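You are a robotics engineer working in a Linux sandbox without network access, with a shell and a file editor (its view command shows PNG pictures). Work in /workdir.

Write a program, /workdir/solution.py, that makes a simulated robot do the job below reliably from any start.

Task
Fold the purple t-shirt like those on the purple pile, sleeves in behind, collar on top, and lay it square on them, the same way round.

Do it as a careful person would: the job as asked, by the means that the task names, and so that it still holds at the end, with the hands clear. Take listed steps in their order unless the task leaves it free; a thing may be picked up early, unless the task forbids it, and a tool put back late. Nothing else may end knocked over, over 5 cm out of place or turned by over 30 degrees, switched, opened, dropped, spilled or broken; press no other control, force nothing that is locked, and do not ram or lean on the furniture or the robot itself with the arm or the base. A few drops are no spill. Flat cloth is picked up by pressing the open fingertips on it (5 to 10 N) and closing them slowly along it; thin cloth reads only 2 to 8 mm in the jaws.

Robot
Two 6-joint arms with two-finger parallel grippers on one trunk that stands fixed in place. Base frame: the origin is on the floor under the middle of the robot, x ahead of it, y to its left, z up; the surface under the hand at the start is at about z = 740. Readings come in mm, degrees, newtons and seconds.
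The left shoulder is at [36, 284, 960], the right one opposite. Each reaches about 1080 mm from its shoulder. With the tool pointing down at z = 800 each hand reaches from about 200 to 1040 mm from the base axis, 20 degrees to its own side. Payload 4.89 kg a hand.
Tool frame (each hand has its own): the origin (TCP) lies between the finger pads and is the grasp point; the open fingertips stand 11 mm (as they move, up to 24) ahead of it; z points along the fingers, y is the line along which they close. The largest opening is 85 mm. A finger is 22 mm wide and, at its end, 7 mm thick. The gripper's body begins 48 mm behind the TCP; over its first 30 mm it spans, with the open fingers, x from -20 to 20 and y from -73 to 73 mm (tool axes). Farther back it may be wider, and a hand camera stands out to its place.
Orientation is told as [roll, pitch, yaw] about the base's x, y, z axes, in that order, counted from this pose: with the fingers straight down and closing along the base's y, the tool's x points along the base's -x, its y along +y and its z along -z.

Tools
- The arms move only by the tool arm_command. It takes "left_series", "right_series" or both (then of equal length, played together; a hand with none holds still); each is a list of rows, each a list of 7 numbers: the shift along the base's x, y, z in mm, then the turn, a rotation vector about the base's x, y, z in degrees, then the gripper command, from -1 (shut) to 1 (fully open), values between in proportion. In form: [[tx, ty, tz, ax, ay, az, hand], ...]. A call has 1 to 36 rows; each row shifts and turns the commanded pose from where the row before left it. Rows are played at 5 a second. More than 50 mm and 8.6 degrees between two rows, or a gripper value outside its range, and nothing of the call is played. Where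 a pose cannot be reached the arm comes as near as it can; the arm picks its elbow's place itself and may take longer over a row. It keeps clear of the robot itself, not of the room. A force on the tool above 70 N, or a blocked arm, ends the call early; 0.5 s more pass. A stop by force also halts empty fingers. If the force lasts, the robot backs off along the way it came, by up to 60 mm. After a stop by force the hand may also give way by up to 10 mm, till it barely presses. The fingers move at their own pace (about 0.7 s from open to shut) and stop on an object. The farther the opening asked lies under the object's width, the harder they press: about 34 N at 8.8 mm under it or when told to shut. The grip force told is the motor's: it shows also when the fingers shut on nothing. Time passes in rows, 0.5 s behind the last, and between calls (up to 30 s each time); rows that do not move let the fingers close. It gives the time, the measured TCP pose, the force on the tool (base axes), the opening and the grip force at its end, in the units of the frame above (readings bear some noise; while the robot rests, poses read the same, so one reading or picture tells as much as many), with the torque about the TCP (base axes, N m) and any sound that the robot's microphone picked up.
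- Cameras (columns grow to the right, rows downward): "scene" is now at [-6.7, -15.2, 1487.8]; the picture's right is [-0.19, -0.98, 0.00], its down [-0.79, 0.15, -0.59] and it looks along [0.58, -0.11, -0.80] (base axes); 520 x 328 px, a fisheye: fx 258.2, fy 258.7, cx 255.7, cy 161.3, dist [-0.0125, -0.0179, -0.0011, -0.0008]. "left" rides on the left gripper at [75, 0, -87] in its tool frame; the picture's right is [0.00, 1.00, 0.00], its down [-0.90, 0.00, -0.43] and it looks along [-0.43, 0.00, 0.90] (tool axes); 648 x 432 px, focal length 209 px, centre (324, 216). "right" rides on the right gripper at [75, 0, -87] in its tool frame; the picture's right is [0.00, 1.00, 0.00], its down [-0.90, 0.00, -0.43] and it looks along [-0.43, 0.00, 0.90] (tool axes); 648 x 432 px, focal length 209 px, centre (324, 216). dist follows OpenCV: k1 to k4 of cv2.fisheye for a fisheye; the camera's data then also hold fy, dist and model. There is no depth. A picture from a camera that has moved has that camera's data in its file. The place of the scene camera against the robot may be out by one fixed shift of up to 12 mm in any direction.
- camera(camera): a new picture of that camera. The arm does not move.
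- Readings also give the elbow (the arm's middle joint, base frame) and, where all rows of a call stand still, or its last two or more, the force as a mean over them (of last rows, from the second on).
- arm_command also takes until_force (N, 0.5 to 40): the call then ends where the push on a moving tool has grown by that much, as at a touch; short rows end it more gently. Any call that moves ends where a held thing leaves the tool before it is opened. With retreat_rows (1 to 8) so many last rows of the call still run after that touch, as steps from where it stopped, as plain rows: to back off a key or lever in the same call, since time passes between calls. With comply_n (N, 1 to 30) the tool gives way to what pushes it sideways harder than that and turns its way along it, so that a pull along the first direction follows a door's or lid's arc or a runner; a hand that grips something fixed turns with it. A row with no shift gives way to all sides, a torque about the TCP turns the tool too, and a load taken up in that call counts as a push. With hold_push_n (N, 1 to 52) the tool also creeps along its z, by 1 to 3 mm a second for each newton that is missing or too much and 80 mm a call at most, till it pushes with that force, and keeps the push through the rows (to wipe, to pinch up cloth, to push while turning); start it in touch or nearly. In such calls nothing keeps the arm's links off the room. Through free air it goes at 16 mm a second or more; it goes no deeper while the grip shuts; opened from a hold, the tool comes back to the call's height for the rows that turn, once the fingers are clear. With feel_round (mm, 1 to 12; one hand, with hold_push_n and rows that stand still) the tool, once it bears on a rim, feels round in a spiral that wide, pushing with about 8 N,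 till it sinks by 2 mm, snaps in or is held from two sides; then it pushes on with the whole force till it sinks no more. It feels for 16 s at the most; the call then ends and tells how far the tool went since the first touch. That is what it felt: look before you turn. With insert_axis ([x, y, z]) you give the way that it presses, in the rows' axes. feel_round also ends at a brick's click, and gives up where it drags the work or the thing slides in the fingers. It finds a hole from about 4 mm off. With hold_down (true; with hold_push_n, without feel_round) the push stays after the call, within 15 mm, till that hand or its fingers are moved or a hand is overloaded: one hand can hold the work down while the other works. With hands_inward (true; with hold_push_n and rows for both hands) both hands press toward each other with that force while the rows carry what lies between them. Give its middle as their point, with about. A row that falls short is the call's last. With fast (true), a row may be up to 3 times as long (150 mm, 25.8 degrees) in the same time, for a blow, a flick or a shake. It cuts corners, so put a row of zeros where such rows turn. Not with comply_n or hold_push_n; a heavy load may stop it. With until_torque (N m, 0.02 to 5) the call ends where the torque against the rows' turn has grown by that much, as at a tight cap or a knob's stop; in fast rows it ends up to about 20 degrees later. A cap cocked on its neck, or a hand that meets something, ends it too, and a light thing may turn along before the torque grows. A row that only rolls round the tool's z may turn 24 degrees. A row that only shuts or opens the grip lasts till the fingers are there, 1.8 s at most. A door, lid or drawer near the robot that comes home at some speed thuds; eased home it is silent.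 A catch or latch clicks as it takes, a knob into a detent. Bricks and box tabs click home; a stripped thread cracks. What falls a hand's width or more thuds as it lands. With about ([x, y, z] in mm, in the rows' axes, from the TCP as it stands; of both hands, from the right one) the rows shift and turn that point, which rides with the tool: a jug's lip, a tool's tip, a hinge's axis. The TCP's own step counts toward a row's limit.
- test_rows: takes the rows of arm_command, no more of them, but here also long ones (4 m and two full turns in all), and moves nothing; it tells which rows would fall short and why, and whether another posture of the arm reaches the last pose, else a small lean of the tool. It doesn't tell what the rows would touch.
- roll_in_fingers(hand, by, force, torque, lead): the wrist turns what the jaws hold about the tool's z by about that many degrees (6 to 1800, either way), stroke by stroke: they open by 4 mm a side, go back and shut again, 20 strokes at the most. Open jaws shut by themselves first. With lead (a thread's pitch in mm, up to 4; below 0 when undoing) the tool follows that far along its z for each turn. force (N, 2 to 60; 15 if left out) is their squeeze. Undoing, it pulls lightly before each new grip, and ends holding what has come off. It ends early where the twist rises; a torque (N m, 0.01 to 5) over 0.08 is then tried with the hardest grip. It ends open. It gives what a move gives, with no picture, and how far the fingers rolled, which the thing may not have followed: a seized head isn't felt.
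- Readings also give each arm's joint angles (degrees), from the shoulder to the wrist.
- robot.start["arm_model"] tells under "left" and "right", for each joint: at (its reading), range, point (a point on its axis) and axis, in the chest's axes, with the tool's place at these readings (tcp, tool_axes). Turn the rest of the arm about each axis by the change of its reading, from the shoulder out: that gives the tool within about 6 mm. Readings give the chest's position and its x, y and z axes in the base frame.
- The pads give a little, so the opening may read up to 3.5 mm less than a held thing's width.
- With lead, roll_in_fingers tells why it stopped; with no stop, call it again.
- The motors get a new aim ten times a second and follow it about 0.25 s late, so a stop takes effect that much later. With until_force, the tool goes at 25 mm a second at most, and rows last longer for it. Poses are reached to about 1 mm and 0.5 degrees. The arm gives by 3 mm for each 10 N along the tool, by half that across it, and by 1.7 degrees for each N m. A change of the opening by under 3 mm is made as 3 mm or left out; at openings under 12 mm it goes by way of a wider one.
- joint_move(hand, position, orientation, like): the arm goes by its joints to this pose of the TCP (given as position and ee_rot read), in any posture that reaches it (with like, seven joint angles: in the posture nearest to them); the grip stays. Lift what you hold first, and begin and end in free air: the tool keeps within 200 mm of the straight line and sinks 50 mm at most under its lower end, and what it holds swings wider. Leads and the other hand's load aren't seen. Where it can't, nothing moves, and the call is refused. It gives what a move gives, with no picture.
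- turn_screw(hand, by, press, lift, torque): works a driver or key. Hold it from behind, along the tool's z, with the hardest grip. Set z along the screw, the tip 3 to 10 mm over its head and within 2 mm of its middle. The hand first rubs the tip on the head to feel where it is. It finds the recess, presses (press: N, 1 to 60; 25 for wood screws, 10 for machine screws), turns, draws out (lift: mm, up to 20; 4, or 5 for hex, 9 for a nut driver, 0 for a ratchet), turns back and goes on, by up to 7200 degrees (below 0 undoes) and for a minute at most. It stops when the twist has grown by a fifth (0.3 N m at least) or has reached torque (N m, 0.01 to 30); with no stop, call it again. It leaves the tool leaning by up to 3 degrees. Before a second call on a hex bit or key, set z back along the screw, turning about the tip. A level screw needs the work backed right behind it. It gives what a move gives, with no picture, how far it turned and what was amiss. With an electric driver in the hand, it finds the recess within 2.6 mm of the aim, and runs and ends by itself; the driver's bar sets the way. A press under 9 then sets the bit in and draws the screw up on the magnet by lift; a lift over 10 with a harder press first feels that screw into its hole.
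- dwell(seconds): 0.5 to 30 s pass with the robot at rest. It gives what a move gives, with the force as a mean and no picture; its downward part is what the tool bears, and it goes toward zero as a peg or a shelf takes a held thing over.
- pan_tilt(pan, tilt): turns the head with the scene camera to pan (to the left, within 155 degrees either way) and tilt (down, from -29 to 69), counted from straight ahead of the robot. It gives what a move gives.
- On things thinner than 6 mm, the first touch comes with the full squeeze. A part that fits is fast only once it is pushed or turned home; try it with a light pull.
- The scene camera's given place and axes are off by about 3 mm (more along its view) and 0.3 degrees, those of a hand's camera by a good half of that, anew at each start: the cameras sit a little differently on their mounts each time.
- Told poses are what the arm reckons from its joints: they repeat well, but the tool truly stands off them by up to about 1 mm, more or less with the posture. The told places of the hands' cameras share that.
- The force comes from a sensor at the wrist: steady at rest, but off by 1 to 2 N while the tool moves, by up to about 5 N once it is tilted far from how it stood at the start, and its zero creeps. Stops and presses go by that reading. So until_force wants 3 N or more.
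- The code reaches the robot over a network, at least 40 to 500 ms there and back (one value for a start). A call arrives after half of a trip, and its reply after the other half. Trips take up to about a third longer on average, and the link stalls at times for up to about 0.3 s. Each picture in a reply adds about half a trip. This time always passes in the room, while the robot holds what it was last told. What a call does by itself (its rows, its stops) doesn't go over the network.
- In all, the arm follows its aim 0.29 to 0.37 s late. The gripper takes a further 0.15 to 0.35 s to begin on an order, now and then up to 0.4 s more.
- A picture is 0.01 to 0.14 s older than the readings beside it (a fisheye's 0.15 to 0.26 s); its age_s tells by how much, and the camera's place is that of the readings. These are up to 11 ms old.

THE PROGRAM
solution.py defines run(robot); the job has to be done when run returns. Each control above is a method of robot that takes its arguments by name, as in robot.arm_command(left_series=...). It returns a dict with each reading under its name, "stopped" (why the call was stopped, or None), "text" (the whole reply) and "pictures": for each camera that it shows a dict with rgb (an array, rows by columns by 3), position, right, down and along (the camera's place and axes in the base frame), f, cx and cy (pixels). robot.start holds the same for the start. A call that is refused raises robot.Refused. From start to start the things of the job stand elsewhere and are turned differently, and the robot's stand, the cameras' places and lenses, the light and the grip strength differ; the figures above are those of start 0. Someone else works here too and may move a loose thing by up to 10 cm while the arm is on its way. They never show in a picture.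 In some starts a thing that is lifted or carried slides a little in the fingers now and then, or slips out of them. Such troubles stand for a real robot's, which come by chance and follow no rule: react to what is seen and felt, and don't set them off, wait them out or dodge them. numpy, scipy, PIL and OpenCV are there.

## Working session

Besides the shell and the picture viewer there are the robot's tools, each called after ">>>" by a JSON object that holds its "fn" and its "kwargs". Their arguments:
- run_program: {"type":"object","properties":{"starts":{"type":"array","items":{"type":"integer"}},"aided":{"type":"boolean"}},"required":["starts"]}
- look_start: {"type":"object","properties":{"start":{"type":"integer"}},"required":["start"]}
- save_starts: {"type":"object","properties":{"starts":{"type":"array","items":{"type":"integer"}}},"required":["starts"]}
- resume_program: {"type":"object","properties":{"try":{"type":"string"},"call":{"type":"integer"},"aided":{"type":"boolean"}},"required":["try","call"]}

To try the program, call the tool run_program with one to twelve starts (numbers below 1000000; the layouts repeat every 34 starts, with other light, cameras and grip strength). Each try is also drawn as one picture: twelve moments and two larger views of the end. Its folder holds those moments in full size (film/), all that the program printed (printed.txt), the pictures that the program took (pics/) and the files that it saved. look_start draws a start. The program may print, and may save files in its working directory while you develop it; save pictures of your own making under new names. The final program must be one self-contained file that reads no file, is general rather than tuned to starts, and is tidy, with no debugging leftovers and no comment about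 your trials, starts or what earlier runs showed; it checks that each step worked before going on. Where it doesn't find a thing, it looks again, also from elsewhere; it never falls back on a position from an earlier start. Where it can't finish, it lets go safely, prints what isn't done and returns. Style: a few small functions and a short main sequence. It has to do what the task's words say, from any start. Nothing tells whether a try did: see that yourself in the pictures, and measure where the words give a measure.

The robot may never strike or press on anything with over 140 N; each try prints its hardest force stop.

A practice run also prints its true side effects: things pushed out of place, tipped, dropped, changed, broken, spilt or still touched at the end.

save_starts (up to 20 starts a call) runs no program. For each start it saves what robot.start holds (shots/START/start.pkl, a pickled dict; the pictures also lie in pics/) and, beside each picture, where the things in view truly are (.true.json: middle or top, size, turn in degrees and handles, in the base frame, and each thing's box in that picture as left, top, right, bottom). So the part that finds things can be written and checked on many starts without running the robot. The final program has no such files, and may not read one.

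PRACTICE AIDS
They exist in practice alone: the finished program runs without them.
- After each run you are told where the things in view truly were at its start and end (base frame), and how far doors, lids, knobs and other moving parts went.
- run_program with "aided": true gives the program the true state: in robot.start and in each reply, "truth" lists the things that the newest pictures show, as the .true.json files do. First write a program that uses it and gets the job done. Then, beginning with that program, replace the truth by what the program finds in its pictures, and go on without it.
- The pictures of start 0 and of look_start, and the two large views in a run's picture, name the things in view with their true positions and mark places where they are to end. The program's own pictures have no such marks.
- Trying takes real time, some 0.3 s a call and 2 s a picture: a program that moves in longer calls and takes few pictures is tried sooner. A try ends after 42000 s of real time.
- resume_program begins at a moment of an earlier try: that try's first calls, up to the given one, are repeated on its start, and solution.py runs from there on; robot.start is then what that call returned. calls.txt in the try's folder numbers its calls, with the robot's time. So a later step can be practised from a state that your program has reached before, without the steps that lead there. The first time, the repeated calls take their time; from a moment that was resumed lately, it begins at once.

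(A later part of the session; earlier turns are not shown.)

```bash
cd /workdir; cat src/f_steps.py src/g_spread.py
```

```text
# ---------------------------------------------------------------- looking

def stand_back(arms, hands=HANDS):
    """Draws the hands back to their own sides, one by one if the arms are in each other's way."""
    stop = {hand: reaching(hand, BASE[hand] + (380, 30 * SIDE[hand]), 420, 0, WIDE_OPEN) for hand in hands}
    if not arms.move(stop):
        for hand in [*hands] * 2:
            arms.move({hand: stop[hand]})


def overhead(hand, spot, height):
    """The pose from which the hand's camera looks down on the spot and on what lies inward of it."""
    offset = spot - BASE[hand]
    spot = BASE[hand] + unit(offset) * np.clip(np.linalg.norm(offset), 330, 870)
    return reaching(hand, spot, height, -90 * SIDE[hand], WIDE_OPEN)


def pile_from_above(arms, expected, radius):
    """The pile as the right hand's camera sees it, if it is that near to where it is expected."""
    arms.move({"right": overhead("right", expected.centre + (0, 30), 250)})
    return find_pile(arms.picture("right"), expected.centre, radius)


def survey(arms):
    """Finds the table and the pile, turning the head until it has."""
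    pictures = list(arms.robot.start["pictures"].values())
    for pan in (0, -40, 40):
        arms.turn_head(pan)
        pictures.insert(0, arms.picture("scene"))
        table = find_table(pictures)
        pile = next(filter(None, (find_pile(picture, np.array([600.0, 0.0]), 800) for picture in pictures)), None)
        if table and pile:
            stand_back(arms, ["left"])
            return Bench(table, pile_from_above(arms, pile, 150) or pile)
        stand_back(arms)
    raise GiveUp("the table or the pile was not found")


def locate(arms, bench):
    """Roughly where the loose shirt lies, as the head's camera sees it; None if it is not beside the pile."""
    grid = Grid((800, 0), 900, 5.0)
    for pan in (None, -40, 40):
        if pan:
            stand_back(arms)
            arms.turn_head(pan)
        picture = arms.picture("scene")
        cloth, _ = cloth_masks(grid.view(picture, TABLE_Z + 15), grid.step)
        free = from_pile(bench.pile, PILE_HEIGHT * (2 if bench.laden else 1), picture, grid.points) > 35
        parts = blobs(cloth & free & (bench.table.outside(grid.points) < 0), 9000 / grid.step ** 2)
        if parts:
            return grid.points[parts[0]].mean(0)
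    return None


def pictures_from_above(arms, centre):
    stop = {hand: overhead(hand, centre + (0, 130 * SIDE[hand]), 430) for hand in HANDS}
    if not arms.move(stop):
        stand_back(arms)
        arms.move(stop)
    return [arms.picture(hand) for hand in HANDS]


def look(arms, bench, centre, thickness=4):
    """The loose shirt from above, with both hands' cameras."""
    for _ in range(4):
        sight = sight_of(pictures_from_above(arms, centre), bench, centre, thickness)
        if not sight:
            break
        if abs(sight.centre[1] - centre[1]) < 120:
            bench.loose = sight.outline
            return sight
        centre = sight.centre
    raise Trouble("the shirt is not where it was left")


def print_faces_robot(arms, bench):
    """Whether the head's camera sees the print on the shirt that hangs between the hands."""
    picture = arms.picture("scene")
    below = (arms.pose["left"].point + arms.pose["right"].point) / 2 - (0, 0, 170)
    pixel = project(picture, below[None])[0, ::-1]
    purple = is_purple(picture["rgb"])
    parts = blobs(morph(purple, cv2.MORPH_OPEN, 1), 300)
    if not parts:
        raise Trouble("no shirt hangs between the hands")
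    shirt = min(parts, key=lambda part: distance(np.argwhere(part), pixel).min())
    pale = np.uint8(is_pale(picture["rgb"], shirt, 1))
    pile = project(picture, np.column_stack([bench.pile.corners(), [TABLE_Z + PILE_HEIGHT] * 4]))
    if np.abs(pile).max() < 1000:
        cv2.fillConvexPoly(pale, np.int32(pile), 0)
    return (pale & ~purple & ndimage.binary_fill_holes(morph(shirt, cv2.MORPH_CLOSE, 4))).sum() > 50


# ---------------------------------------------------------------- handling cloth

# What the shut jaws read at most with nothing, one layer, and the upper half of a folded shirt between them.
NO_CLOTH, ONE_LAYER, UPPER_HALF = 1.0, 2.3, 6.8


def spots_of(grips):
    return {hand: grips[hand].spot for hand in HANDS}


def try_pinch(arms, grips, thickness, push, turn):
    """Presses open fingertips on the cloth and closes them; gives how much each hand then holds."""
    poses = {hand: pinching(hand, grip, [grips[other].spot for other in grips if other != hand], turn)
             for hand, grip in grips.items()}
    above = {hand: reaching(hand, pose.point[:2], 120, pose.yaw, pose.opening) for hand, pose in poses.items()}
    if not arms.move(above, {hand: pose.shifted(z=thickness + 2) for hand, pose in poses.items()}):
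        raise Trouble("the hands were stopped on their way to the cloth")
    openings = {hand: [grip.opening] * 3 + [0] for hand, grip in grips.items()}
    arms.jaws(openings, hold_push_n=push, insert_axis=[0, 0, -1])
    return {hand: arms.reply[hand + "_opening"] for hand in grips}


def pinch(arms, grips, thickness=6.0, push=7, turn=0.0):
    if min(try_pinch(arms, grips, thickness, push, turn).values()) < NO_CLOTH:
        raise Missed("a pinch missed the cloth")


def carry(arms, *stops, **options):
    """A move with cloth in the hands, which has to be there still at its end."""
    held = arms.holding()
    if not arms.move(*stops, **options) or arms.holding() != held:
        raise Trouble("the cloth slipped, or a hand was stopped")


def release(arms, hands=HANDS, opening=34.0):
    """Opens the jaws and draws the fingers out of the cloth along themselves."""
    arms.let_go_at = list(arms.spots(hands).values())
    arms.jaws({hand: [opening] for hand in hands})
    back = {hand: arms.pose[hand].shifted(*-35 * arms.pose[hand].pointing()) for hand in hands}
    arms.move(back, {hand: reaching(hand, pose.point[:2], pose.point[2] - TABLE_Z + 80, pose.yaw, opening)
                     for hand, pose in back.items()})


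def lay_strip(arms, bench, hand):
    """Hangs the shirt from one hand and lays it out in a line, both ends within reach; gives where it then lies."""
    def cost(_, at):
        held, free, start = at(0, 0), at(480, 0), at(500, 0)
        return (strain(hand, held) + strain(hand, start, 930) + bench.near_wall(held, start)
                + np.minimum(pair_strain(held, free), pair_strain(free, held)) + bench.cover(at, (0, 500), (-90, 90)))

    _, frame = bench.best(range(0, 360, 20), cost)
    carry(arms, arms.to(arms.spots([hand]), max(250, arms.height(hand))),
          *(arms.to({hand: frame.place((a, 0))}, height) for a, height in ((500, 590), (60, 60), (0, 15))))
    release(arms, [hand])
    return frame.place((250, 0))


def let_go(arms, bench):
    """Puts down whatever is still held after a step has failed, and lifts the hands."""
    for _ in range(3):
        aloft = [hand for hand in arms.holding() if arms.height(hand) > 100]
        try:
            if len(aloft) == 1:
                free = [hand for hand in HANDS if hand not in aloft]
                release(arms, free)
                stand_back(arms, free)
                lay_strip(arms, bench, aloft[0])
                return
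            if aloft:
                carry(arms, arms.to(arms.spots(), 70))
            break
        except Trouble:
            continue
    release(arms)


# ---------------------------------------------------------------- spreading

FACE_DOWN = 12.0            # the cost of laying the shirt out with its back up
SHOULDER_HOLD = (448, 112)
WAD_AREA = 55000            # the most that the shirt covers when it is crumpled or folded


def landmark(arms, sight, frame, wanted, beyond, side):
    """The point of the outline that stands for a wanted point of the pattern, and how doubtful it is."""
    point = sight.nearest(frame.place(np.multiply(beyond, (1, side))))
    gap = distance(point, frame.place(np.multiply(wanted, (1, side))))
    rumpled = sight.creases(Box(point, 0, 120, 120))
    return point, gap / 25 + 4 * rumpled + 3 * (arms.held_near(point) and (gap > 18 or rumpled > 0.3))


def known_holds(arms, sight, frame):
    """Holds by the shoulders and the hem's corners: for each its doubt, its hang and its two points."""
    shoulders = [landmark(arms, sight, frame, SHOULDER_HOLD, SHOULDER_HOLD, side) for side in (1, -1)]
    corners = [landmark(arms, sight, frame, HEM_CORNER, (-45, 215), side) for side in (1, -1)]
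    sides = [(BY_SIDE, 1.5, pair) for pair in zip(shoulders, corners)]
    for hang, doubt, pair in [(BY_SHOULDERS, 1, shoulders), (BY_HEM, 0, corners), *sides]:
        points, doubts = zip(*pair)
        yield doubt + sum(doubts) + 4 * all(map(arms.held_near, points)), hang, points


def blind_holds(arms, sight):
    """Holds for a shape that tells little: a wad by its ends, else a long edge that was not held last."""
    if sight.area < WAD_AREA:
        spans = distance(sight.outline[:, None], sight.outline)
        yield 8, BY_ANY, sight.outline[list(np.unravel_index(spans.argmax(), spans.shape))]
    corners = cv2.approxPolyDP(cv2.convexHull(np.float32(sight.outline)), 28, True)[:, 0].astype(float)
    for points in zip(corners, np.roll(corners, 1, 0)):
        yield 13 - min(distance(*points), 400) / 100 + 2 * sum(map(arms.held_near, points)) ** 2, BY_ANY, points


def prospect(bench, sight, hang, grips):
    """The cost of what follows a hold: little room to lay the shirt face up or to fold it, or a hang that repeats."""
    left, right = spots_of(grips).values()
    face_up = int(np.sign(across(left - right) @ (left - sight.centre))) * (1 if sight.chest else -1)
    cramp = np.clip(bench.lays[hang, face_up] - bench.lays[hang, -face_up], 0, FACE_DOWN) / 4
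    drawback = min(bench.drawback(next(iter(grips))), 6) if hang is BY_SIDE else 0
    return cramp + drawback + 1.2 * bench.hangs[-4:].count(hang) + abs(swing(spots_of(grips))) / 300


def holds(arms, bench, sight, frame):
    """The hangs and grips that are within reach, the most promising first."""
    candidates = list(blind_holds(arms, sight))
    if sight.area > 70000 and (sight.chest or sight.support(frame) > 560):
        candidates += known_holds(arms, sight, frame)
    found = []
    for (doubt, hang, points), hands in itertools.product(candidates, (HANDS, HANDS[::-1])):
        grips = {hand: sight.grip(point, 30 if hang is BY_SHOULDERS else 40) for hand, point in zip(hands, points)}
        spots = spots_of(grips).values()
        if pair_strain(*spots) + bench.near_wall(*spots) / 2 < TOO_AWKWARD and distance(*spots) > 175:
            found.append((doubt + pair_strain(*spots) / 4 + prospect(bench, sight, hang, grips), hang, grips))
    found.sort(key=lambda entry: entry[0])
    say("holds", [(round(d, 1), h.depth) for d, h, _ in found[:5]])
    return [entry[1:] for entry in found]


def hang_up(arms, bench, height, lift=150, widest=620):
    """Lifts the shirt in front of the head's camera and draws it just taut; gives the distance of the hands."""
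    def cost(_, at):
        return (pair_strain(at(0, 230), at(0, -230), height, 980) + bench.cover(at, (-60, 60), (-230, 230))
                + (distance(at(0, 0), (620, 100)) / 200) ** 2)

    _, frame = bench.best((-15, 0, 15), cost)
    slack, taut = ({hand: frame.place((0, SIDE[hand] * width / 2)) for hand in HANDS}
                   for width in (distance(*arms.spots().values()) - 15, widest))
    carry(arms, arms.to(arms.spots(), lift), arms.to(slack, height, swing(slack) - swing(arms.spots())))
    if abs(arms.pan - bearing(frame.centre)) > 20:
        arms.turn_head(bearing(frame.centre))
    arms.move(arms.to(taut, height), step=12, until_force=3.5)
    if len(arms.holding()) < 2:
        raise Trouble("the cloth slipped")
    return distance(*arms.spots().values()) - 8


def lay_out(arms, bench, hang, width):
    """Lays the hanging shirt down, trailing behind the hands, face up if there is room; gives where it then lies."""
    face_up = -1 if print_faces_robot(arms, bench) else 1
    plans = {side: bench.plan_lay(hang, width, side) for side in (1, -1)}
    side = min(plans, key=lambda side: plans[side][0] + FACE_DOWN * (side != face_up))
    frame, start = plans[side][1], hang.depth + 10
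    say("lay", round(plans[side][0], 1), frame, side, face_up, width)
    path = [({hand: frame.place((a, side * SIDE[hand] * width / 2)) for hand in HANDS}, height)
            for a, height in ((start, start + 30), (start, start + 30), (60, 35), (0, 10))]
    turn = swing(path[0][0]) - swing(arms.spots())
    carry(arms, *(arms.to(spots, height, turn) for spots, height in path), step=45)
    release(arms)
    return frame.place((220, 0))


def take_apart(arms, bench, box, level):
    """Takes a folded shirt at that level up by its upper half alone and lays it out; gives where it then lies."""
    openings = dict.fromkeys(HANDS, 28)
    for lengthwise in (70, 50, 70, 35, 0):
        grips = {hand: Grip(box.place((lengthwise, SIDE[hand] * CORNER)), box.axes()[0], openings[hand])
                 for hand in HANDS}
        caught = try_pinch(arms, grips, level + 20, 6, -box.heading)
        say("apart reads", list(caught.values()), list(openings.values()))
        if not lengthwise or all(NO_CLOTH < mm < UPPER_HALF for mm in caught.values()):
            break
        release(arms)
        openings = {hand: max(openings[hand] + 9 * (mm <= NO_CLOTH) - 5 * (mm >= UPPER_HALF), 16)
                    for hand, mm in caught.items()}
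    width = hang_up(arms, bench, BY_SHOULDERS.depth + 50, level + 400, 2 * CORNER + 15)
    return lay_out(arms, bench, BY_SHOULDERS, width)


def draw_near(arms, bench, sight):
    """Brings a shirt that only one hand reaches to where both do; gives where it then lies."""
    hand, point = min(itertools.product(HANDS, sight.outline[::4]),
                      key=lambda entry: strain(*entry) + bench.near_wall(entry[1]))
    stand_back(arms, [other for other in HANDS if other != hand])
    pinch(arms, {hand: sight.grip(point)})
    return lay_strip(arms, bench, hand)


def spread_once(arms, bench, sight, frame, mishaps):
    """Takes the shirt up and lays it out more open, in another way after mishaps; gives where it then lies."""
    if sight.chest and sight.area < WAD_AREA and mishaps == 1:
        packet = sight.box(wrap(sight.chest.heading), *PACKET_SIZE)
        if pile_strain(packet) < TOO_AWKWARD / 2:
            return take_apart(arms, bench, packet, 0)
    ways = holds(arms, bench, sight, frame)[mishaps // 2:]
    if not ways:
        return draw_near(arms, bench, sight)
    hang, grips = ways[0]
    bench.hangs.append(hang)
    pinch(arms, grips, turn=-swing(spots_of(grips)))
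    return lay_out(arms, bench, hang, hang_up(arms, bench, hang.depth + 50))
```

```bash
cd /workdir; cat src/h_fold.py src/i_pile.py src/j_main.py
```

```text
# ---------------------------------------------------------------- folding

NECK_LINE, HEM_LINE = 108, 119  # from the shirt's middle to the pinches for the first side
STRIP_SIZE = (460.0, 207.0)     # of the shirt with both sides folded in
OVERLAP = 12                    # by how much the collar is laid beyond the hem


def side_grips(sight, frame, side, deeper):
    """The pinches at the shoulder's and the hem's end of a side's fold line, and that side's faults (1 is much)."""
    neck_part, hem_part = stretch((430, -30), (500, 125), side), stretch((-5, 60), (130, 180), side)
    neck, hem = sight.settle(frame, NECK, 20), sight.settle(frame, hem_part, 5)
    print_shift = neck.own(sight.chest.place(MOON)) - MOON
    line = NECK_LINE * side + 0.3 * print_shift[1]
    shoulder = neck.place((sight.edge(neck, 0, line) - 17, line))
    corner = hem.place((-sight.edge(hem, 180, -HEM_LINE * side), HEM_LINE * side))
    lenience = np.interp(sight.area, [145000, 160000], [1, 2.5])  # cloth that covers so much has no deep creases
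    faults = np.array([(1 - sight.follows(neck, neck_part)) / 0.35,
                       (1 - sight.follows(hem, hem_part)) / 0.4,
                       distance(neck.own(corner), (0, HEM_LINE * side)) / 35,
                       *np.abs(print_shift) / (14, 22),
                       sight.creases(Box(frame.place((280, 65 * side)), frame.heading, 200, 130)) / 0.05 / lenience,
                       sight.creases(Box(frame.place((250, 0)), frame.heading, 260, 240)) / 0.2 / lenience])
    say("side", side, faults.round(2))
    return (Grip(shoulder, neck.axes()[1], 28), scoop(corner, hem.axes()[0], 48 + deeper, 2)), faults


def fold_line(bench, sight, frame, leeway, deeper):
    """The side that is best fit for folding, and the hands' grips on it, the shoulder's first; None if neither is."""
    found = []
    for side in (1, -1) if sight.chest and sight.area > 115000 else ():
        ends, faults = side_grips(sight, frame, side, deeper)
        for hands in (HANDS, HANDS[::-1]):
            grips = dict(zip(hands, ends))
            spots = spots_of(grips).values()
            drawback = bench.drawback(hands[0], [side]) / max(1, len(bench.hangs) / 5)
            awkward = pair_strain(*spots) + bench.near_wall(*spots) / 2 + drawback
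            if faults.max() < 1.15 * leeway and awkward < TOO_AWKWARD:
                found.append((awkward + 10 * faults.mean(), side, grips))
    return min(found, key=lambda entry: entry[0])[1:] if found else None


def fold_first_side(arms, bench, side, grips):
    """Hangs the shirt from a fold line and lays it face down, the side beyond the line on top; gives its frame."""
    shoulder_hand, hem_hand = grips
    _, place = bench.plans[shoulder_hand, side]
    say("plan", bench.plans[shoulder_hand, side][0], place, side, list(grips))
    bench.hangs.clear()
    held = {shoulder_hand: 10 + distance(*spots_of(grips).values()), hem_hand: 16}
    path = [({hand: place.place((a, b * side)) for hand, a in held.items()}, height, lean * side * place.axes()[1])
            for b, height, lean in ((282, 430, 0), (282, 400, 0), (-35, 65, 15), (-FOLD_LINE, 12, 25))]
    turn = swing(path[0][0]) - swing(spots_of(grips))
    pinch(arms, grips, turn=turn)
    say("op1 reads", [arms.reply[hand + "_opening"] for hand in grips])
    if hem_hand not in arms.holding(ONE_LAYER):
        raise Missed("only the upper layer of the hem was caught")
    carry(arms, arms.to(arms.spots(), 150), *(arms.to(spots, height, turn, lean) for spots, height, lean in path),
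          step=42)
    release(arms, opening=24)
    return place


def crease_of(sight, place, side):
    """The frame along the first side's crease, from the hem's end on."""
    own = place.own(sight.outline)
    edge = own[(own[:, 0] > 40) & (own[:, 0] < 400) & (own[:, 1] * side < -30)]
    if len(edge) < 30:
        raise Trouble("the shirt does not lie as it was laid")
    slope, offset = np.polyfit(*edge.T, 1)
    say("crease", round(slope, 3), round(offset), "bent", np.std(edge[:, 1] - slope * edge[:, 0]).round(1))
    if np.std(edge[:, 1] - slope * edge[:, 0]) > 9:
        raise Trouble("the first side is not folded straight")
    crease = Box(place.place((0, offset)), place.heading + bearing((1, slope)))
    return crease.moved((-np.median([sight.edge(crease, 180, -b * side) for b in (60, 110, 160)]), 0))


def open_side(sight, crease, side, leeway):
    """The shirt's frame by its neck, the open sleeve's tip, and how far along and out the open hem corner lies."""
    neck = sight.settle(crease.moved((0, FOLD_LINE * side)), stretch((430, -80), (500, 130), side), 50)
    tip = sight.nearest(neck.place((390, 330 * side)))
    hem = -sight.edge(crease, 180, -200 * side)
    seam = sight.edge(crease, 90 * side, -(hem + 22) * side)
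    lenience = np.interp(sight.area, [120000, 130000], [1, 3.2])
    faults = (abs(crease.own(neck.place(NAPE))[1] * side - FOLD_LINE) / 19, abs(seam - 245) / 42, abs(hem) / 36,
              sight.creases(Box(crease.place((230, 195 * side)), crease.heading, 380, 70)) / 0.13 / lenience,
              distance(neck.own(tip) * (1, side), SLEEVE_TIP) / 70)
    say("second: nape", (crease.own(neck.place(NAPE)) * (1, side)).round(), "seam", round(seam), "hem", round(hem), "tip", neck.own(tip).round(), "faults", np.round(faults, 2))
    if max(faults) > leeway:
        raise Trouble("the open side does not lie flat")
    return neck, tip, hem, seam


def turn_over(arms, line, side, grips, ends):
    """Takes two points of a flap in an arc over the line, to their ends in its coordinates."""
    starts = line.own([grip.spot for grip in grips])
    hands = min((HANDS, HANDS[::-1]),
                key=lambda order: sum(pair_strain(*line.place(own)[::SIDE[order[0]]]) for own in (starts, ends)))
    say("grips", hands, starts.round().ravel(), ends.round().ravel())
    pinch(arms, dict(zip(hands, grips)))
    radii = np.maximum(np.abs(starts[:, 1]) - 15, 20)
    path = [(dict(zip(hands, line.place(starts + (ends - starts) * part))), 10 + rise * radii, lean)
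            for part, rise, lean in ((0.12, 0.6, 0), (0.48, 0.9, 9), (0.85, 0.6, 21), (1, 0.2, 30), (1, 0.03, 30))]
    carry(arms, *(arms.to(spots, heights, 0, lean * side * line.axes()[1]) for spots, heights, lean in path), step=25)
    release(arms, opening=24)


def fold_second_side(arms, bench, place, side, deeper):
    """Takes the open side by the sleeve and at the hem and turns it over on to the back; gives the strip's frame."""
    sight = look(arms, bench, place.place((230, 50 * side)))
    crease = crease_of(sight, place, side)
    neck, tip, hem, seam = open_side(sight, crease, side, arms.leeway())
    width = np.clip(2 * side * crease.own(neck.place(NAPE))[1], 196, 204)
    line = crease.moved((0, width * side))
    grips = [sight.grip(tip, 34 + deeper),
             scoop(crease.place((hem + 22, seam * side)), -side * crease.axes()[1], 30 + deeper)]
    sleeve, corner = (grip.spot + grip.opening / 2 * grip.inward for grip in grips)
    mirrored = line.own([(sleeve + neck.place((366, 227 * side))) / 2, corner]) * (1, -1)
    narrower = np.clip(width - seam + 48, 4, width - 185)  # a hem flap under 48 mm would spring open again
    turn_over(arms, line, side, grips, mirrored + np.outer((10, 4 - 2 * narrower), (0, side)))
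    return crease.moved((0, width / 2 * side))


def strip_of(sight, place):
    """The frame of the shirt with both sides folded in, from its hem on, and its length."""
    box = sight.box(place.heading, *STRIP_SIZE)
    widths = [sight.edge(box, 90, -a) + sight.edge(box, -90, a) for a in (-200, -100, 0, 100, 170)]
    say("strip", box, "out", box.outside(sight.outline).max().round(), "off", place.own(box.centre), "widths", np.round(widths))
    if abs(box.length - STRIP_SIZE[0]) > 30 or np.abs(np.subtract(widths, STRIP_SIZE[1])).max() > 30:
        raise Trouble("the sides are not folded straight")
    return box.moved((-box.length / 2, 0))


def shoulder_grip(sight, strip, way, opening, deeper):
    """A slanting pinch of all the layers at the strip's shoulder on that side, and the point of it that is held."""
    offset = way * np.clip(sight.edge(strip, 90 * way, -415 * way) - 10, 78, 98)
    shoulder = strip.place((sight.edge(strip, 0, offset) - 6 - deeper, offset))
    inward = -along(strip.heading + 30 * way)
    return scoop(shoulder, inward, opening, 4), strip.own(shoulder + bite(opening) * inward)


def hem_of(arms, bench, expected):
    """Where the strip lies, from its hem on, as the hands' cameras see it while they hold the other end."""
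    sight = sight_of([arms.picture(hand) for hand in HANDS], bench, expected.centre, 8, below_middle=200)
    edge = sight.outline[expected.own(sight.outline)[:, 0] < 130] if sight else []
    if len(edge) < 50:
        return expected
    box = snug(Box(expected.place((200, 0)), expected.heading, 400, STRIP_SIZE[1]), edge)
    end, near_end = expected.own(box.place([(-box.length / 2, 0), (40 - box.length / 2, 0)]))
    say("hem", np.round((end[0], near_end[1])), round(box.width), round(box.heading - expected.heading))
    hem = expected.place(np.clip((end[0], near_end[1]), -40, 40))
    return Box(hem, expected.heading + wrap(bearing(expected.place((430, 0)) - hem) - expected.heading))


def fold_in_half(arms, bench, place, side, deeper):
    """Takes the strip by its shoulders, sleeves and all, and turns them over on to the hem; gives the packet's box."""
    sight = look(arms, bench, place.place((230, 0)), 8)
    strip = strip_of(sight, place)
    slide = min(SLIDES, key=lambda slide: bench.halving(lambda *own: strip.place(own), slide))
    slid, fold, grips, held = strip.moved((slide, 0)), (strip.length - OVERLAP) / 2, {}, {}
    for hand, way in zip(HANDS, (-1, 1)):
        grips[hand], held[hand] = shoulder_grip(sight, strip, way, 48 if way == side else 44, deeper)
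    pinch(arms, grips, 10, 9)
    say("slide", slide, "held", held, "op3 reads", {hand: arms.reply[hand + "_opening"] for hand in HANDS}, "op2 side", HANDS[side > 0])

    def stop(frame, part, height, lean=0):
        spots = {hand: frame.place((fold + part * (a - fold), b)) for hand, (a, b) in held.items()}
        return arms.to(spots, height, 0, lean * frame.axes()[0])

    carry(arms, stop(strip, 0.95, 65), stop(slid, 0.94, 70), stop(slid, 0.6, 110), stop(slid, 0, 115), step=40)
    hem = hem_of(arms, bench, slid)
    carry(arms, stop(hem, -0.6, 90, 15), stop(hem, -0.92, 50, 25), stop(hem, -1, 20, 25), step=40)
    release(arms, opening=24)
    return Box(hem.place((PACKET_SIZE[0] / 2, 0)), hem.heading + 180, *PACKET_SIZE)


# ---------------------------------------------------------------- the pile

THICKEST = 43.0         # the most that a neatly folded shirt stands above the pile
PACKET_OPENING = 64.0
PACKET_SLANT = 25.0     # jaws that slant by so much arch the collar between them, so that it does not droop
# How the packet is laid: how far short of their goal and how high the hands are, in lengths of it, and their lean.
LAYING = ((1, 1.25, 0), (0.98, 0.93, 0), (0.68, 0.78, 0), (0.3, 0.45, 4), (0.05, 0.2, 8), (-0.01, 0.08, 8),
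          (0.02, 0, 8))


def nudge(arms, bench, way, shift):
    """Pushes the pile that way with the right hand's open fingertips, leaning under a shirt that lies on it."""
    behind = bench.pile.centre - (np.abs(bench.pile.axes() @ way) @ FOLDED_SIZE / 2 + 13) * way
    heading = arm_heading("right", behind)
    yaw, height, lean = heading + wrap(bearing(way) - heading, 180), 6 * bench.laden - 8, 25 * bench.laden * way
    start, end = (reaching("right", behind + part, height, yaw, WIDE_OPEN, lean) for part in (-40 * way, shift))
    if arms.move({"right": start.shifted(z=140)}, {"right": start.shifted(z=80)}):
        arms.move({"right": start}, until_force=8)
    if distance(arms.pose["right"].point, start.point) < 15 and arms.move({"right": end}, step=18):
        bench.pile = bench.pile._replace(centre=bench.pile.centre + shift)
    back = arms.pose["right"].shifted(*-25 * way)
    if not arms.move({"right": back}, {"right": back.shifted(z=140)}):
        arms.move({"right": back.shifted(z=140)})


def push_pile(arms, bench, goal):
    """Slides the pile to the goal unless the loose shirt is in the way, looking at it before and after each push."""
    if distance(goal.centre, bench.pile.centre) <= 25 or (bench.lane(goal).outside(bench.loose) <= 30).any():
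        return
    stand_back(arms, ["left"])
    for pushes_left in range(4, -1, -1):
        bench.pile = pile_from_above(arms, bench.pile, 250) or bench.pile
        say("pushed", bench.pile)
        error = -goal.own(bench.pile.centre)
        axis, most = np.abs(error).argmax(), np.abs(error).max()
        if most < 15 or not pushes_left:
            break
        way, aside = np.sign(error[axis]) * goal.axes()[axis], np.clip(error[1 - axis], -most / 6, most / 6)
        nudge(arms, bench, way, most * way + aside * goal.axes()[1 - axis])
    bench.plan_round(bench.pile)


def faults_of(sight, box, leeway):
    """How a folded shirt falls short of filling the box like those on the pile; nothing if it does not."""
    if not sight or not sight.chest:
        return ["its print is not on top"]
    moon = box.own(sight.chest.place(MOON))
    sizes = {"its collar is out of place": max(abs(box.length / 2 - moon[0] - 168) / 20, abs(moon[1]) / 30),
             "it lies askew": abs(wrap(sight.chest.heading - box.heading)) / 28,
             "a part sticks out": box.outside(sight.outline).max() / 18,
             "it is not smooth": sight.creases(Box(box.place((-25, 0)), box.heading, 150, 170)) / 0.42}
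    say("faults: moon", moon.round(), "turn", round(wrap(sight.chest.heading - box.heading)), "out", round(18 * sizes["a part sticks out"]), "creases", round(0.42 * sizes["it is not smooth"], 3))
    return [fault for fault, size in sizes.items() if size > leeway]


def take_packet(arms, sight, packet, opening):
    """Lifts the packet by all the layers at its two upper corners; gives the points of it that are held."""
    grips, held = {}, {}
    for hand, side in SIDE.items():
        corner = np.array([min(sight.edge(packet, 0, side * CORNER) - 4, packet.length / 2 - 18), side * (CORNER + 14)])
        inward = -along(side * PACKET_SLANT)
        grips[hand] = scoop(packet.place(corner), inward @ packet.axes(), opening, 6)
        held[hand] = corner + bite(opening) * inward
    say("corners", {hand: held[hand] + bite(opening) * along(SIDE[hand] * PACKET_SLANT) for hand in HANDS})
    pinch(arms, grips, 16, 10)
    say("op4 reads", [arms.reply[hand + "_opening"] for hand in HANDS])
    depth = packet.length / 2 + np.mean([own[0] for own in held.values()])
    carry(arms, *(arms.to({hand: packet.place(own - (part * depth, 0)) for hand, own in held.items()}, rise * depth)
                  for part, rise in ((0.15, 0.6), (0.7, 1.05), (0.85, 1.5))), step=30)
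    return held


def lay_packet(arms, bench, packet, held):
    """Carries the hanging packet to the pile and lays it on it, its fold first."""
    pile, depth = bench.pile, packet.length / 2 + np.mean([own[0] for own in held.values()])
    stops = [arms.to({hand: pile.place(own - (8 + part * depth, 0)) for hand, own in held.items()},
                     PILE_HEIGHT + 16 + rise * depth, wrap(pile.heading - packet.heading), -lean * pile.axes()[0])
             for part, rise, lean in LAYING]
    bench.laden, bench.loose = True, np.empty((0, 2))
    carry(arms, stops[0], step=35)
    carry(arms, *stops, step=25)
    release(arms, opening=40)


def pat_down(arms, pile, lengthwise):
    """Flattens the two corners at one end of the shirt on the pile."""
    def pose(hand, height):
        spot = pile.place((lengthwise, SIDE[hand] * 78))
        splay = SIDE[hand] * 25 if distance(spot, BASE[hand]) < UPRIGHT_REACH else 0
        return reaching(hand, spot, PILE_HEIGHT + height, pile.heading + splay, 30)

    high, close, down = ({hand: pose(hand, height) for hand in HANDS} for height in (110, 45, 14))
    if arms.move(high, close):
        arms.move(down, step=10)
    arms.move(high)


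def lay_on_pile(arms, bench, expected, deeper):
    """Looks the packet over, and takes it to the pile if it is fit for it."""
    sight = look(arms, bench, expected.centre, 14)
    packet = sight.box(expected.heading, *PACKET_SIZE)
    misfit = np.abs(np.subtract(packet[2:], PACKET_SIZE)).max()
    say("packet", packet, faults_of(sight, packet, arms.leeway()))
    if misfit > 22 * arms.leeway() or faults_of(sight, packet, arms.leeway()):
        raise Trouble("the shirt is not folded square")
    push_pile(arms, bench, bench.dock)
    bench.note_pile(pile_from_above(arms, bench.pile, 150))
    say("pile", bench.pile)
    if pile_strain(bench.pile) > 2 * TOO_AWKWARD:
        raise Trouble("the pile is out of reach")
    lay_packet(arms, bench, packet, take_packet(arms, sight, packet, PACKET_OPENING + deeper / 2))
    for lengthwise in (78, -88):
        pat_down(arms, bench.pile, lengthwise)


def height_on_pile(arms, pile):
    """How high the cloth stands above the pile, as the left hand's camera sees it from the side."""
    ways = (along(bearing(pile.centre - BASE["left"]) - turn) for turn in range(0, 181, 10))
    way = next(way for way in ways if distance(pile.centre - 430 * way, BASE["left"]) > 325)
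    pose = reaching("left", pile.centre - 190 * way, 115, bearing(way), WIDE_OPEN, 65 * way)
    arms.move({"left": pose.shifted(z=120)}, {"left": pose})
    picture = arms.picture("left")
    arms.move({"left": pose.shifted(z=200)})
    heights, offsets = np.mgrid[0:100, -150:150:2]
    screen = np.dstack([pile.centre + offsets[..., None] * across(way), TABLE_Z + PILE_HEIGHT + heights])
    profile = np.minimum.accumulate(morph(is_purple(sample(picture, screen)), cv2.MORPH_CLOSE, 8)).sum(0)
    say("side view", profile[::6], np.percentile(profile, 95))
    return np.percentile(profile, 95)


def faults_on_pile(arms, bench):
    """What is amiss with the shirt on the pile, seen from above and from the side."""
    pile = bench.pile
    sight = sight_of(pictures_from_above(arms, pile.centre), bench, pile.centre, PILE_HEIGHT + 12, on_pile=True)
    faults = faults_of(sight, Box(pile.centre, pile.heading, *PILE_SIZE), arms.leeway())
    say("END", faults)
    if height_on_pile(arms, pile) > THICKEST * arms.leeway():
        faults.append("it is bunched up")
    return faults


# ---------------------------------------------------------------- the job

def report(arms, setback):
    print(f"Trying again at {arms.reply['clock']:.0f} s: {setback}")


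def persist(step, arms, *arguments):
    """Does a step, looking anew and pinching deeper if a pinch catches nothing."""
    for deeper in (0, 7):
        try:
            return step(arms, *arguments, deeper)
        except Missed:
            say("missed")
            release(arms)
    return step(arms, *arguments, 14)


def fetch(arms, bench):
    """Where the loose shirt lies; one that was badly laid on the pile is taken off it first."""
    centre = locate(arms, bench)
    if centre is not None:
        return centre
    if not bench.laden:
        raise GiveUp("the loose shirt was not found")
    return take_apart(arms, bench, bench.pile, PILE_HEIGHT)


def make_room(arms, bench, sight):
    """Slides the pile to its parking place, if it has one."""
    bench.laden = bench.laden and bench.pile.outside(sight.points).min() < 45
    if bench.park:
        push_pile(arms, bench, bench.park)


def finish_and_stack(arms, bench, place, side):
    """Makes the other two folds and lays the shirt on the pile; tells whether it lies neatly there."""
    strip = persist(fold_second_side, arms, bench, place, side)
    packet = persist(fold_in_half, arms, bench, strip, side)
    persist(lay_on_pile, arms, bench, packet)
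    faults = " and ".join(faults_on_pile(arms, bench))
    if faults and arms.leeway() > 1:
        raise GiveUp("the shirt lies on the pile, but " + faults)
    if faults:
        report(arms, "the shirt lies on the pile, but " + faults)
    return not faults


def do_job(arms, bench):
    """Spreads the shirt out until it can be folded, and begins again until it lies neatly on the pile."""
    centre, mishaps = None, 0
    while arms.reply["clock"] < PATIENCE:
        try:
            sight = look(arms, bench, fetch(arms, bench) if centre is None else centre)
            frame, centre = sight.fit(), None
            make_room(arms, bench, sight)
            say("LOOK", "area", sight.area, "support", round(sight.support(frame)), frame)
            line = mishaps < 2 and fold_line(bench, sight, frame, arms.leeway(), 10 * mishaps)
            if not line:
                centre, mishaps = spread_once(arms, bench, sight, frame, mishaps), 0
                continue
            place, mishaps = fold_first_side(arms, bench, *line), 0
            if finish_and_stack(arms, bench, place, line[0]):
                return
        except Trouble as trouble:
            say("TROUBLE", trouble)
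            report(arms, trouble)
            centre, mishaps = None, mishaps + 1
            let_go(arms, bench)
    raise GiveUp("the shirt could not be folded")


def run(robot):
    arms, bench = Arms(robot), None
    try:
        bench = survey(arms)
        do_job(arms, bench)
    except GiveUp as reason:
        print("Not done:", reason)
    if bench:
        push_pile(arms, bench, bench.home)
        if distance(bench.pile.centre, bench.home.centre) > 45:
            print("Not done: the pile is not back in its place")
    stand_back(arms)
```

```bash
cd /workdir; ls runs | tail -40 | tr '\n' ' '; echo; cat dev/tail.py; cat dev/op4.py; cat dev/mk.py
```

```text
022_start247 022_start248 022_start249 023_start250 023_start251 023_start252 023_start253 023_start254 023_start255 023_start256 023_start257 023_start258 023_start259 023_start260 023_start261 024_start272 024_start273 024_start288 024_start291 024_start296 024_start298 024_start300 024_start301 024_start302 024_start304 024_start305 024_start338 025_start400 025_start401 025_start402 025_start403 025_start404 025_start405 025_start406 025_start407 025_start408 025_start409 025_start410 025_start411 026_start409 


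import os, time
V = dict(cap=6300, redo=5200, peek=1)
T0 = [None]
def late(limit): return T0[0] is not None and time.time() - T0[0] > limit
OUT = [None]
def say(*a):
    if OUT[0]: print('==', *a, file=OUT[0], flush=True)
class Log:
    def __init__(s,r):
        s.r=r; s.start=r.start; s.Refused=r.Refused; s.t0=time.time(); s.n=0; s.last=None; s.note(r.start,'start')
    def note(s,o,tag):
        T=[t for t in o.get('truth') or [] if t['name']=='purple t-shirt']; P=[t for t in o.get('truth') or [] if t['name'].startswith('folded')]
        f=lambda v:' '.join('%.0f'%x for x in v); p=lambda *a:print(*a,file=OUT[0],flush=True)
        if 'clock' not in o: p('#%d %s'%(s.n,tag)); return o
        p('#%d %s t=%.1f real=%.0f'%(s.n,tag,o['clock'],time.time()-s.t0),*['%s(%s|%s|F %s|o %.1f)'%(h[0],f(o[h+'_position']),f(o[h+'_ee_rot']),f(o[h+'_contact_force']),o[h+'_opening']) for h in HANDS],(o['stopped'] or '')[:120])
        for line in o.get('text','').split('\n'):
            if 'short' in line or 'could not' in line or 'sound' in line: p('     !',line[:200])
        if T:
            t=' '.join(['     T',' | '.join(f(c) for c in T[0].get('own_corners',[])),'N',f(T[0].get('neck',[])),str({k:v for k,v in T[0].items() if k not in('name','own_corners','neck','box')})])
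            if t!=s.last: p(t)
            s.last=t
        if P and tag.startswith(('start','camera s')): p('     P',[(q['centre'],q['yaw']+90) for q in P])
        return o
    def __getattr__(s,k):
        def call(**kw):
            s.n+=1
            return s.note(getattr(s.r,k)(**kw),k[:6]+' '+(kw.get('camera') or ''))
        return call
run_plain = run
def peek(arms):
    if OUT[0] and V['peek']: arms.picture('scene'); say('peek')
_fold_line, _finish, _pat_down = fold_line, finish_and_stack, pat_down
def fold_line(*a):
    line = _fold_line(*a)
    if late(V['cap'] + 900 * bool(line)): raise GiveUp('dev cap')
    return line
def finish_and_stack(arms, bench, *a):
    done = _finish(arms, bench, *a)
    if not done and late(V['cap']): raise GiveUp('dev cap, faults')
    return done and (late(V['redo']) or T0[0] is None)
def pat_down(arms, pile, lengthwise):
    if lengthwise > 0: peek(arms)
    _pat_down(arms, pile, lengthwise)
def run(robot):
    OUT[0] = open('log.txt', 'w'); np.set_printoptions(suppress=True, precision=1, linewidth=200, legacy='1.25'); T0[0] = time.time()
    say(V); log = Log(robot)
    run_plain(log)
    log.camera(camera='scene'); say('FINAL')
"""python3 dev/op4.py RUNGLOB...: nape-to-fold length before and after each op4, by variant"""
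import sys,glob; sys.path[:0]=['/workdir/dev','/workdir']
from op3 import *
def state(l,h):
    C,N,t=truth(l); F=S.Box(np.zeros(2),h); c=np.sort(F.own(np.array(t['corners']))[:,0]); f=c[:2].mean()
    return F.own(N)[0]-f, c[2:].mean()-f, F.own(C[:2])[:,0]-f, t['top_z']
for g in sys.argv[1:]:
 for f in sorted(glob.glob(f'/workdir/runs/{g}/log.txt')):
    L=open(f).read().split('\n')
    for i,l in enumerate(L):
        if not l.startswith('== op4 reads'): continue
        k=min(x for x in (nxt(L,i,'== END',80),nxt(L,i,'== packet',80),len(L)-1) if x); j=next(x for x in range(i,0,-1) if L[x].startswith('== packet')); B=box(L[j])
        tr=[x for x in L[j:i] if x.startswith('== TRIAL')]; tag=tr[0].split("-8,")[1].strip(' }').replace("'",'') if tr else 'real'
        h=B.heading if tr else box(last(L,i,'== pile')).heading; e=eval(last(L,i,'== corners')[11:],{'array':np.array}); H,o,Z=hands(last(L,i,'#'))
        a=state(last(L,j,'     T'),B.heading); b=state(last(L,k,'     T'),h); m=next(x for x in range(i,k) if L[x].startswith('#') and hands(L[x])[1] and min(hands(L[x])[1])>20); Z2=hands(L[m])[2]
        print(f[14:-8].replace('_start',' '),'%-20s'%tag,'inset %2.0f'%(B.length/2-np.mean([v[0] for v in e.values()])),'nape %3.0f > %3.0f (%+3.0f)'%(a[0],b[0],b[0]-a[0]),'corners %3.0f > %3.0f'%(a[1],b[1]),'hem %3.0f %3.0f > %3.0f %3.0f'%(*a[2],*b[2]),'top %2.0f > %2.0f'%(a[3]-740,b[3]-(740 if tr else 781)),'lean',[round(np.degrees(np.arcsin(z[:2]@S.along(h)))) for z in Z2])
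import sys,glob,os,re
def source(tail=None,only=None):
    s=''.join(open(f).read() for f in sorted(glob.glob('/workdir/src/*.py')) if not only or os.path.basename(f)[0] in only)
    return s+(open(tail).read() if tail else '')
def final():
    s=''.join(l for l in source().splitlines(True) if not re.match(r'\s*say\(',l))
    return s
def module(tail=None,only=None,src=None):
    import types,linecache
    m=types.ModuleType('sol'); src=src or source(tail,only); name='<sol %s %s %d>'%(tail,only,len(src)); linecache.cache[name]=(len(src),None,src.splitlines(True),name); exec(compile(src,name,'exec'),m.__dict__); return m
if __name__=='__main__':
    s=source(sys.argv[1]) if len(sys.argv)>1 else final()
    compile(s,'solution.py','exec'); open('/workdir/solution.py','w').write(s)
```

```bash
cd /workdir; cat dev/plans.py; cat /tmp/lays.py; cat dev/story.py; cat dev/zz.py; cat /tmp/fin25.py; ls dev mock
```

```text
import sys,time;sys.path[:0]=['/workdir/dev','/workdir/mock','/workdir']
from layouts import all_layouts,canvas,px,mont
import numpy as np,cv2,solution as S
from multiprocessing import Pool
K=7.
def draw(im,frame,poly,col): cv2.polylines(im,[px(frame.place(poly),K)],True,col,1)
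def lay(bench,hang,width,side):
    return S.plan_lay(bench,hang,width,side)
def one(n):
    l=all_layouts()[n]; t=time.time(); b=S.Bench(S.Box(*l['table']),S.Box(l['pile'][0],l['pile'][1],215,200)); t=time.time()-t; ims=[]; txt=f'{n} t{t:.1f} '
    for hang,w in ((S.BY_ANY,460),(S.BY_HEM,330),(S.BY_SHOULDERS,220),(S.BY_SIDE,430)):
        im=canvas(l,K)
        for side,col in ((1,(0,120,0)),(-1,(0,0,0))):
            c,f=lay(b,hang,w,side); m=w/2+hang.margin; d=min(hang.depth,460)
            draw(im,f,[(0,m),(d,m),(d,-m),(0,-m)],col)
            for h,cc in zip(S.HANDS,((255,0,0),(0,0,255))): cv2.circle(im,px(f.place((0,side*S.SIDE[h]*w/2)),K),3,cc,-1)
            txt+='%5.1f'%c
        txt+=' |'; ims.append(im)
    for hand in S.HANDS:
        im=canvas(l,K)
        for side,col in ((1,(0,120,0)),(-1,(0,0,0))):
            c,f=b.plans[hand,side]; draw(im,f,S.PATTERN[S.PATTERN[:,1]*side>-102],col); txt+='%5.1f'%c
        ims.append(im)
    return txt,ims
if __name__=='__main__':
    ns=[int(a) for a in sys.argv[1:]] or range(34)
    R=Pool(2).map(one,ns)
    print('any+- | hem | shoulders | side | left+- right+-')
    for t,_ in R: print(t)
    cv2.imwrite('/tmp/m.png',mont(sum((i for _,i in R),[]),6,None,[n for n in ns for _ in range(6)]))
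import sys,glob,os; sys.path[:0]=['/workdir/dev','/workdir/mock','/workdir','/tmp']
import top,numpy as np,cv2,solution as S
from tab import load
from replay import bench_of
from layouts import px
from multiprocessing import Pool
np.set_printoptions(suppress=True,precision=0)
def bench(r):
    d='/workdir/runs/'+r; t=S.find_table(load(d)); p=bench_of(r,False).pile; p=S.find_pile(top.pic(sorted(glob.glob(d+'/pics/*_right.png'))[1]),p.centre,150)
    return S.Bench(t,p)
def canvas(b,k=5.):
    im=np.full((int(1600/k),int(1950/k),3),255,np.uint8); cv2.fillPoly(im,[px(b.table.corners(),k)],(240,210,170)); cv2.fillPoly(im,[px(b.pile.corners(),k)],(150,60,180))
    for h,c in zip(S.HANDS,((0,0,255),(255,0,0))):
        for r in(330,895,1035): cv2.circle(im,px(S.BASE[h],k),int(r/k),c,1)
    return im
def one(r):
    b=bench(r); ims=[]; txt=r
    for parked in (0,1):
        if parked and not b.park: ims+=[np.zeros_like(ims[0])]*2; continue
        if parked: b.plan_round(b.park)
        txt+='\n  parked %d folds %s'%(parked,{k[0][0]+str(k[1]):round(float(v[0]),1) for k,v in b.plans.items()})+' lays '+str({'%d/%d'%(k[0].depth,k[1]):round(float(v),1) for k,v in b.lays.items()})
        for side in (1,-1):
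            im=canvas(b)
            for w,c in ((220,(0,160,0)),(320,(0,160,160)),(420,(200,120,0)),(612,(200,0,0))):
                cost,f=b.plan_lay(S.BY_ANY,w,side); txt+='\n   side %d w %d cost %.1f'%(side,w,cost)
                cv2.polylines(im,[px(S.Box(f.place((230,0)),f.heading,460,w+80).corners(),5.)],True,c,1); cv2.line(im,px(f.place((0,w/2)),5.),px(f.place((0,-w/2)),5.),c,3)
            cv2.putText(im,'%s p%d s%d'%(r[9:],parked,side),(3,14),0,0.5,(0,0,0),1); ims.append(im)
    return txt,ims
if __name__=='__main__':
    R=Pool(2).map(one,sys.argv[1:]); top.sheet(sum((x[1] for x in R),[]),4)
    for x in R: print(x[0].replace('\n   ',' |'))
"""python3 dev/story.py RUN [COLS] [FROM] [TO]: every look of a final-build run (no log), rectified, with its time; scene pictures too with env SC=1"""
import sys,glob,os,re; sys.path[:0]=['/workdir/dev','/workdir/mock','/workdir']
import top,numpy as np,cv2,solution as S
from replay import bench_of
num=lambda f:int(os.path.basename(f).split('_')[0])
def shots(r):
    d='/workdir/runs/'+r; F=sorted(glob.glob(d+'/pics/*.png'),key=num)[3:]
    t=[float(l.split()[1]) for l in open(d+'/calls.txt') if l.split()[3]=='camera']
    assert len(t)==len(F),(len(t),len(F)); return list(zip(F,t))
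def looks(r):
    A=shots(r); i=0
    while i<len(A):
        f,t=A[i]
        if f.endswith('left.png') and i+1<len(A) and A[i+1][0].endswith('right.png') and A[i+1][1]-t<1.5: yield t,'pair',[f,A[i+1][0]]; i+=2
        else: yield t,f.split('_')[-1][:-4],[f]; i+=1
def tile(fs,half=330,size=240,z=748):
    ps=[top.pic(f) for f in fs]; c=np.mean([p['position'][:2] for p in ps],0); grid=S.Grid(c,500,5.)
    m=S.morph(S.is_purple(grid.view(ps[0],750))&S.is_purple(grid.view(ps[1],750)),cv2.MORPH_OPEN,2); b=S.blobs(m,300)
    if b: c=grid.points[min(b,key=lambda k:np.linalg.norm(grid.points[k].mean(0)-c))].mean(0)
    grid=S.Grid(c,half,2*half/size); vs=[grid.view(p,z) for p in ps]; w=S.distance(grid.points,ps[0]['position'][:2])<S.distance(grid.points,ps[1]['position'][:2])
    return np.ascontiguousarray(np.where(w[...,None],*vs).transpose(1,0,2)[::-1,::-1][:size,:size])
if __name__=='__main__':
    r=sys.argv[1]; cols=int(sys.argv[2]); lo,hi=(map(float,sys.argv[3:5]) if len(sys.argv)>4 else (0,1e9)); ts=[]; size=1960//cols
    for t,k,fs in looks(r):
        if not lo<=t<=hi: continue
        if k=='pair': v=tile(fs,size=size)
        elif k=='scene' and os.environ.get('SC'): v=cv2.resize(top.pic(fs[0])['rgb'][:,96:424],(size,size))
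        else: continue
        cv2.putText(v,'%.0f #%d'%(t,num(fs[0])),(3,14),0,0.5,(0,0,0),3); cv2.putText(v,'%.0f #%d'%(t,num(fs[0])),(3,14),0,0.5,(255,255,255),1); ts.append(v)
    top.sheet(ts,cols)
"""python3 dev/zz.py COLS HALF Z RUN:NUM...: single hand-camera pictures, rectified round the nearest cloth"""
import sys,glob,os; sys.path[:0]=['/workdir/dev','/workdir/mock','/workdir']
import top,numpy as np,cv2,solution as S
def tile(f,half,z,size):
    p=top.pic(f); c=np.array(p['position'][:2]); grid=S.Grid(c,500,5.); m=S.morph(S.is_purple(grid.view(p,z)),cv2.MORPH_OPEN,2); b=S.blobs(m,300)
    aim=c+np.array(p['along'][:2])*(p['position'][2]-z)/-p['along'][2]*0.6
    if b: c=grid.points[min(b,key=lambda k:np.linalg.norm(grid.points[k].mean(0)-aim))].mean(0)
    grid=S.Grid(c,half,2*half/size); v=cv2.remap(p['rgb'],S.project(p,grid.level(z)),None,cv2.INTER_CUBIC)
    return np.ascontiguousarray(v.transpose(1,0,2)[::-1,::-1][:size,:size])
if __name__=='__main__':
    cols,half,z=map(int,sys.argv[1:4]); ts=[]
    for a in sys.argv[4:]:
        r,ns=a.split(':')
        for n in ns.split(','):
            v=tile(glob.glob('/workdir/runs/*_start%s/pics/%03d_*.png'%(r,int(n)))[0],half,z,1960//cols); cv2.putText(v,r+' #'+n,(3,16),0,0.6,(0,0,0),2); ts.append(v)
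    top.sheet(ts,cols)
import sys,glob,os; sys.path[:0]=['/workdir/dev','/workdir']
import top,numpy as np,cv2,solution as S
from onpile import view
np.set_printoptions(suppress=True,precision=0)
T={400:(447,-252,-103,438,-254,544,-302),401:(573,-173,-96,563,-173,686,-222),402:(585,-243,-143,599,-220,606,-334),403:(399,-122,-92,387,-125,493,-140),404:(499,-325,-83,493,-320,613,-312),405:(655,-340,-95,650,-338,764,-359),406:(441,-491,-127,437,-481,510,-556),407:(536,-251,-86,529,-258,647,-247),408:(500,-315,-76,495,-315,618,-300),410:(473,-192,-86,464,-187,581,-190),411:None}
ts=[];ss=[]
for n,t in T.items():
    d=f'runs/025_start{n}/pics'; num=lambda f:int(os.path.basename(f).split('_')[0])
    Ls=sorted(glob.glob(d+'/*_left.png'),key=num); a=Ls[-2]; side=Ls[-1]; b=d+'/%03d_right.png'%(num(a)+1)
    before=max((f for f in glob.glob(d+'/*_right.png') if num(f)<num(a)),key=num); pp=top.pic(before)
    pile=S.find_pile(pp,np.array(pp['position'][:2]),250)
    pa,pb=top.pic(a),top.pic(b)
    s=S.sight_of([pa,pb],type('B',(),dict(pile=pile,table=S.Box(pile.centre,0,900,900))),pile.centre,53,on_pile=True); box=s.box(pile.heading,*S.PACKET_SIZE)
    p=top.pic(side); way=S.unit(np.array(p['along'][:2])); h,o=np.mgrid[0:100,-150:150:2]
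    prof=np.minimum.accumulate(S.morph(S.is_purple(S.sample(p,np.dstack([pile.centre+o[...,None]*S.across(way),781+h]))),cv2.MORPH_CLOSE,8)).sum(0)
    print(n,'size %.0f x %.0f'%box[2:],'off',pile.own(box.centre),'turn %.0f'%S.wrap(box.heading-pile.heading),'sticks out %.0f'%box.outside(s.outline).max(),'beyond pile %.0f'%S.Box(pile.centre,pile.heading,*S.PILE_SIZE).outside(s.outline).max(),'height %.0f'%np.percentile(prof,95),'true nape',S.Box(np.array(t[:2]),t[2]+90).own(t[5:]) if t else '')
    for f in (a,b):
        v=view(f,pile,792,330); cv2.putText(v,str(n),(4,16),0,0.6,(0,0,0),2); ts.append(v)
top.sheet(ts,6)
dev:
cal.py
cal2.py
cal3.py
cyc.py
dog.py
dry.py
e1.py
e2.py
e3.py
e4.py
e5.py
e6.py
ends.py
fin.py
fits.py
hm.py
ideal.py
layouts.pkl
layouts.py
ld.py
lg.sh
lib.py
looks.py
marks.py
mk.py
mont.py
old
onpile.py
op1v.py
op2.py
op3.py
op3v.py
op4.py
ov.py
ov2.py
ov3.py
piles.py
pinches.py
plans.py
replay.py
rows.py
seq.py
sidev.py
sol_008.py
sol_012.py
sol_013.py
sol_016.py
sol_017.py
sol_018.py
sol_021.py
sol_022.py
sol_023.py
sol_024.py
sol_025.py
sol_pre_tidy.py
speed.py
starts.py
story.py
sub.py
tail.py
top.py
zoom.py
zz.py

mock:
cloth.py
full.py
jit.py
par.py
t1.py
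t2.py
t3.py
t4.py
world.py
```

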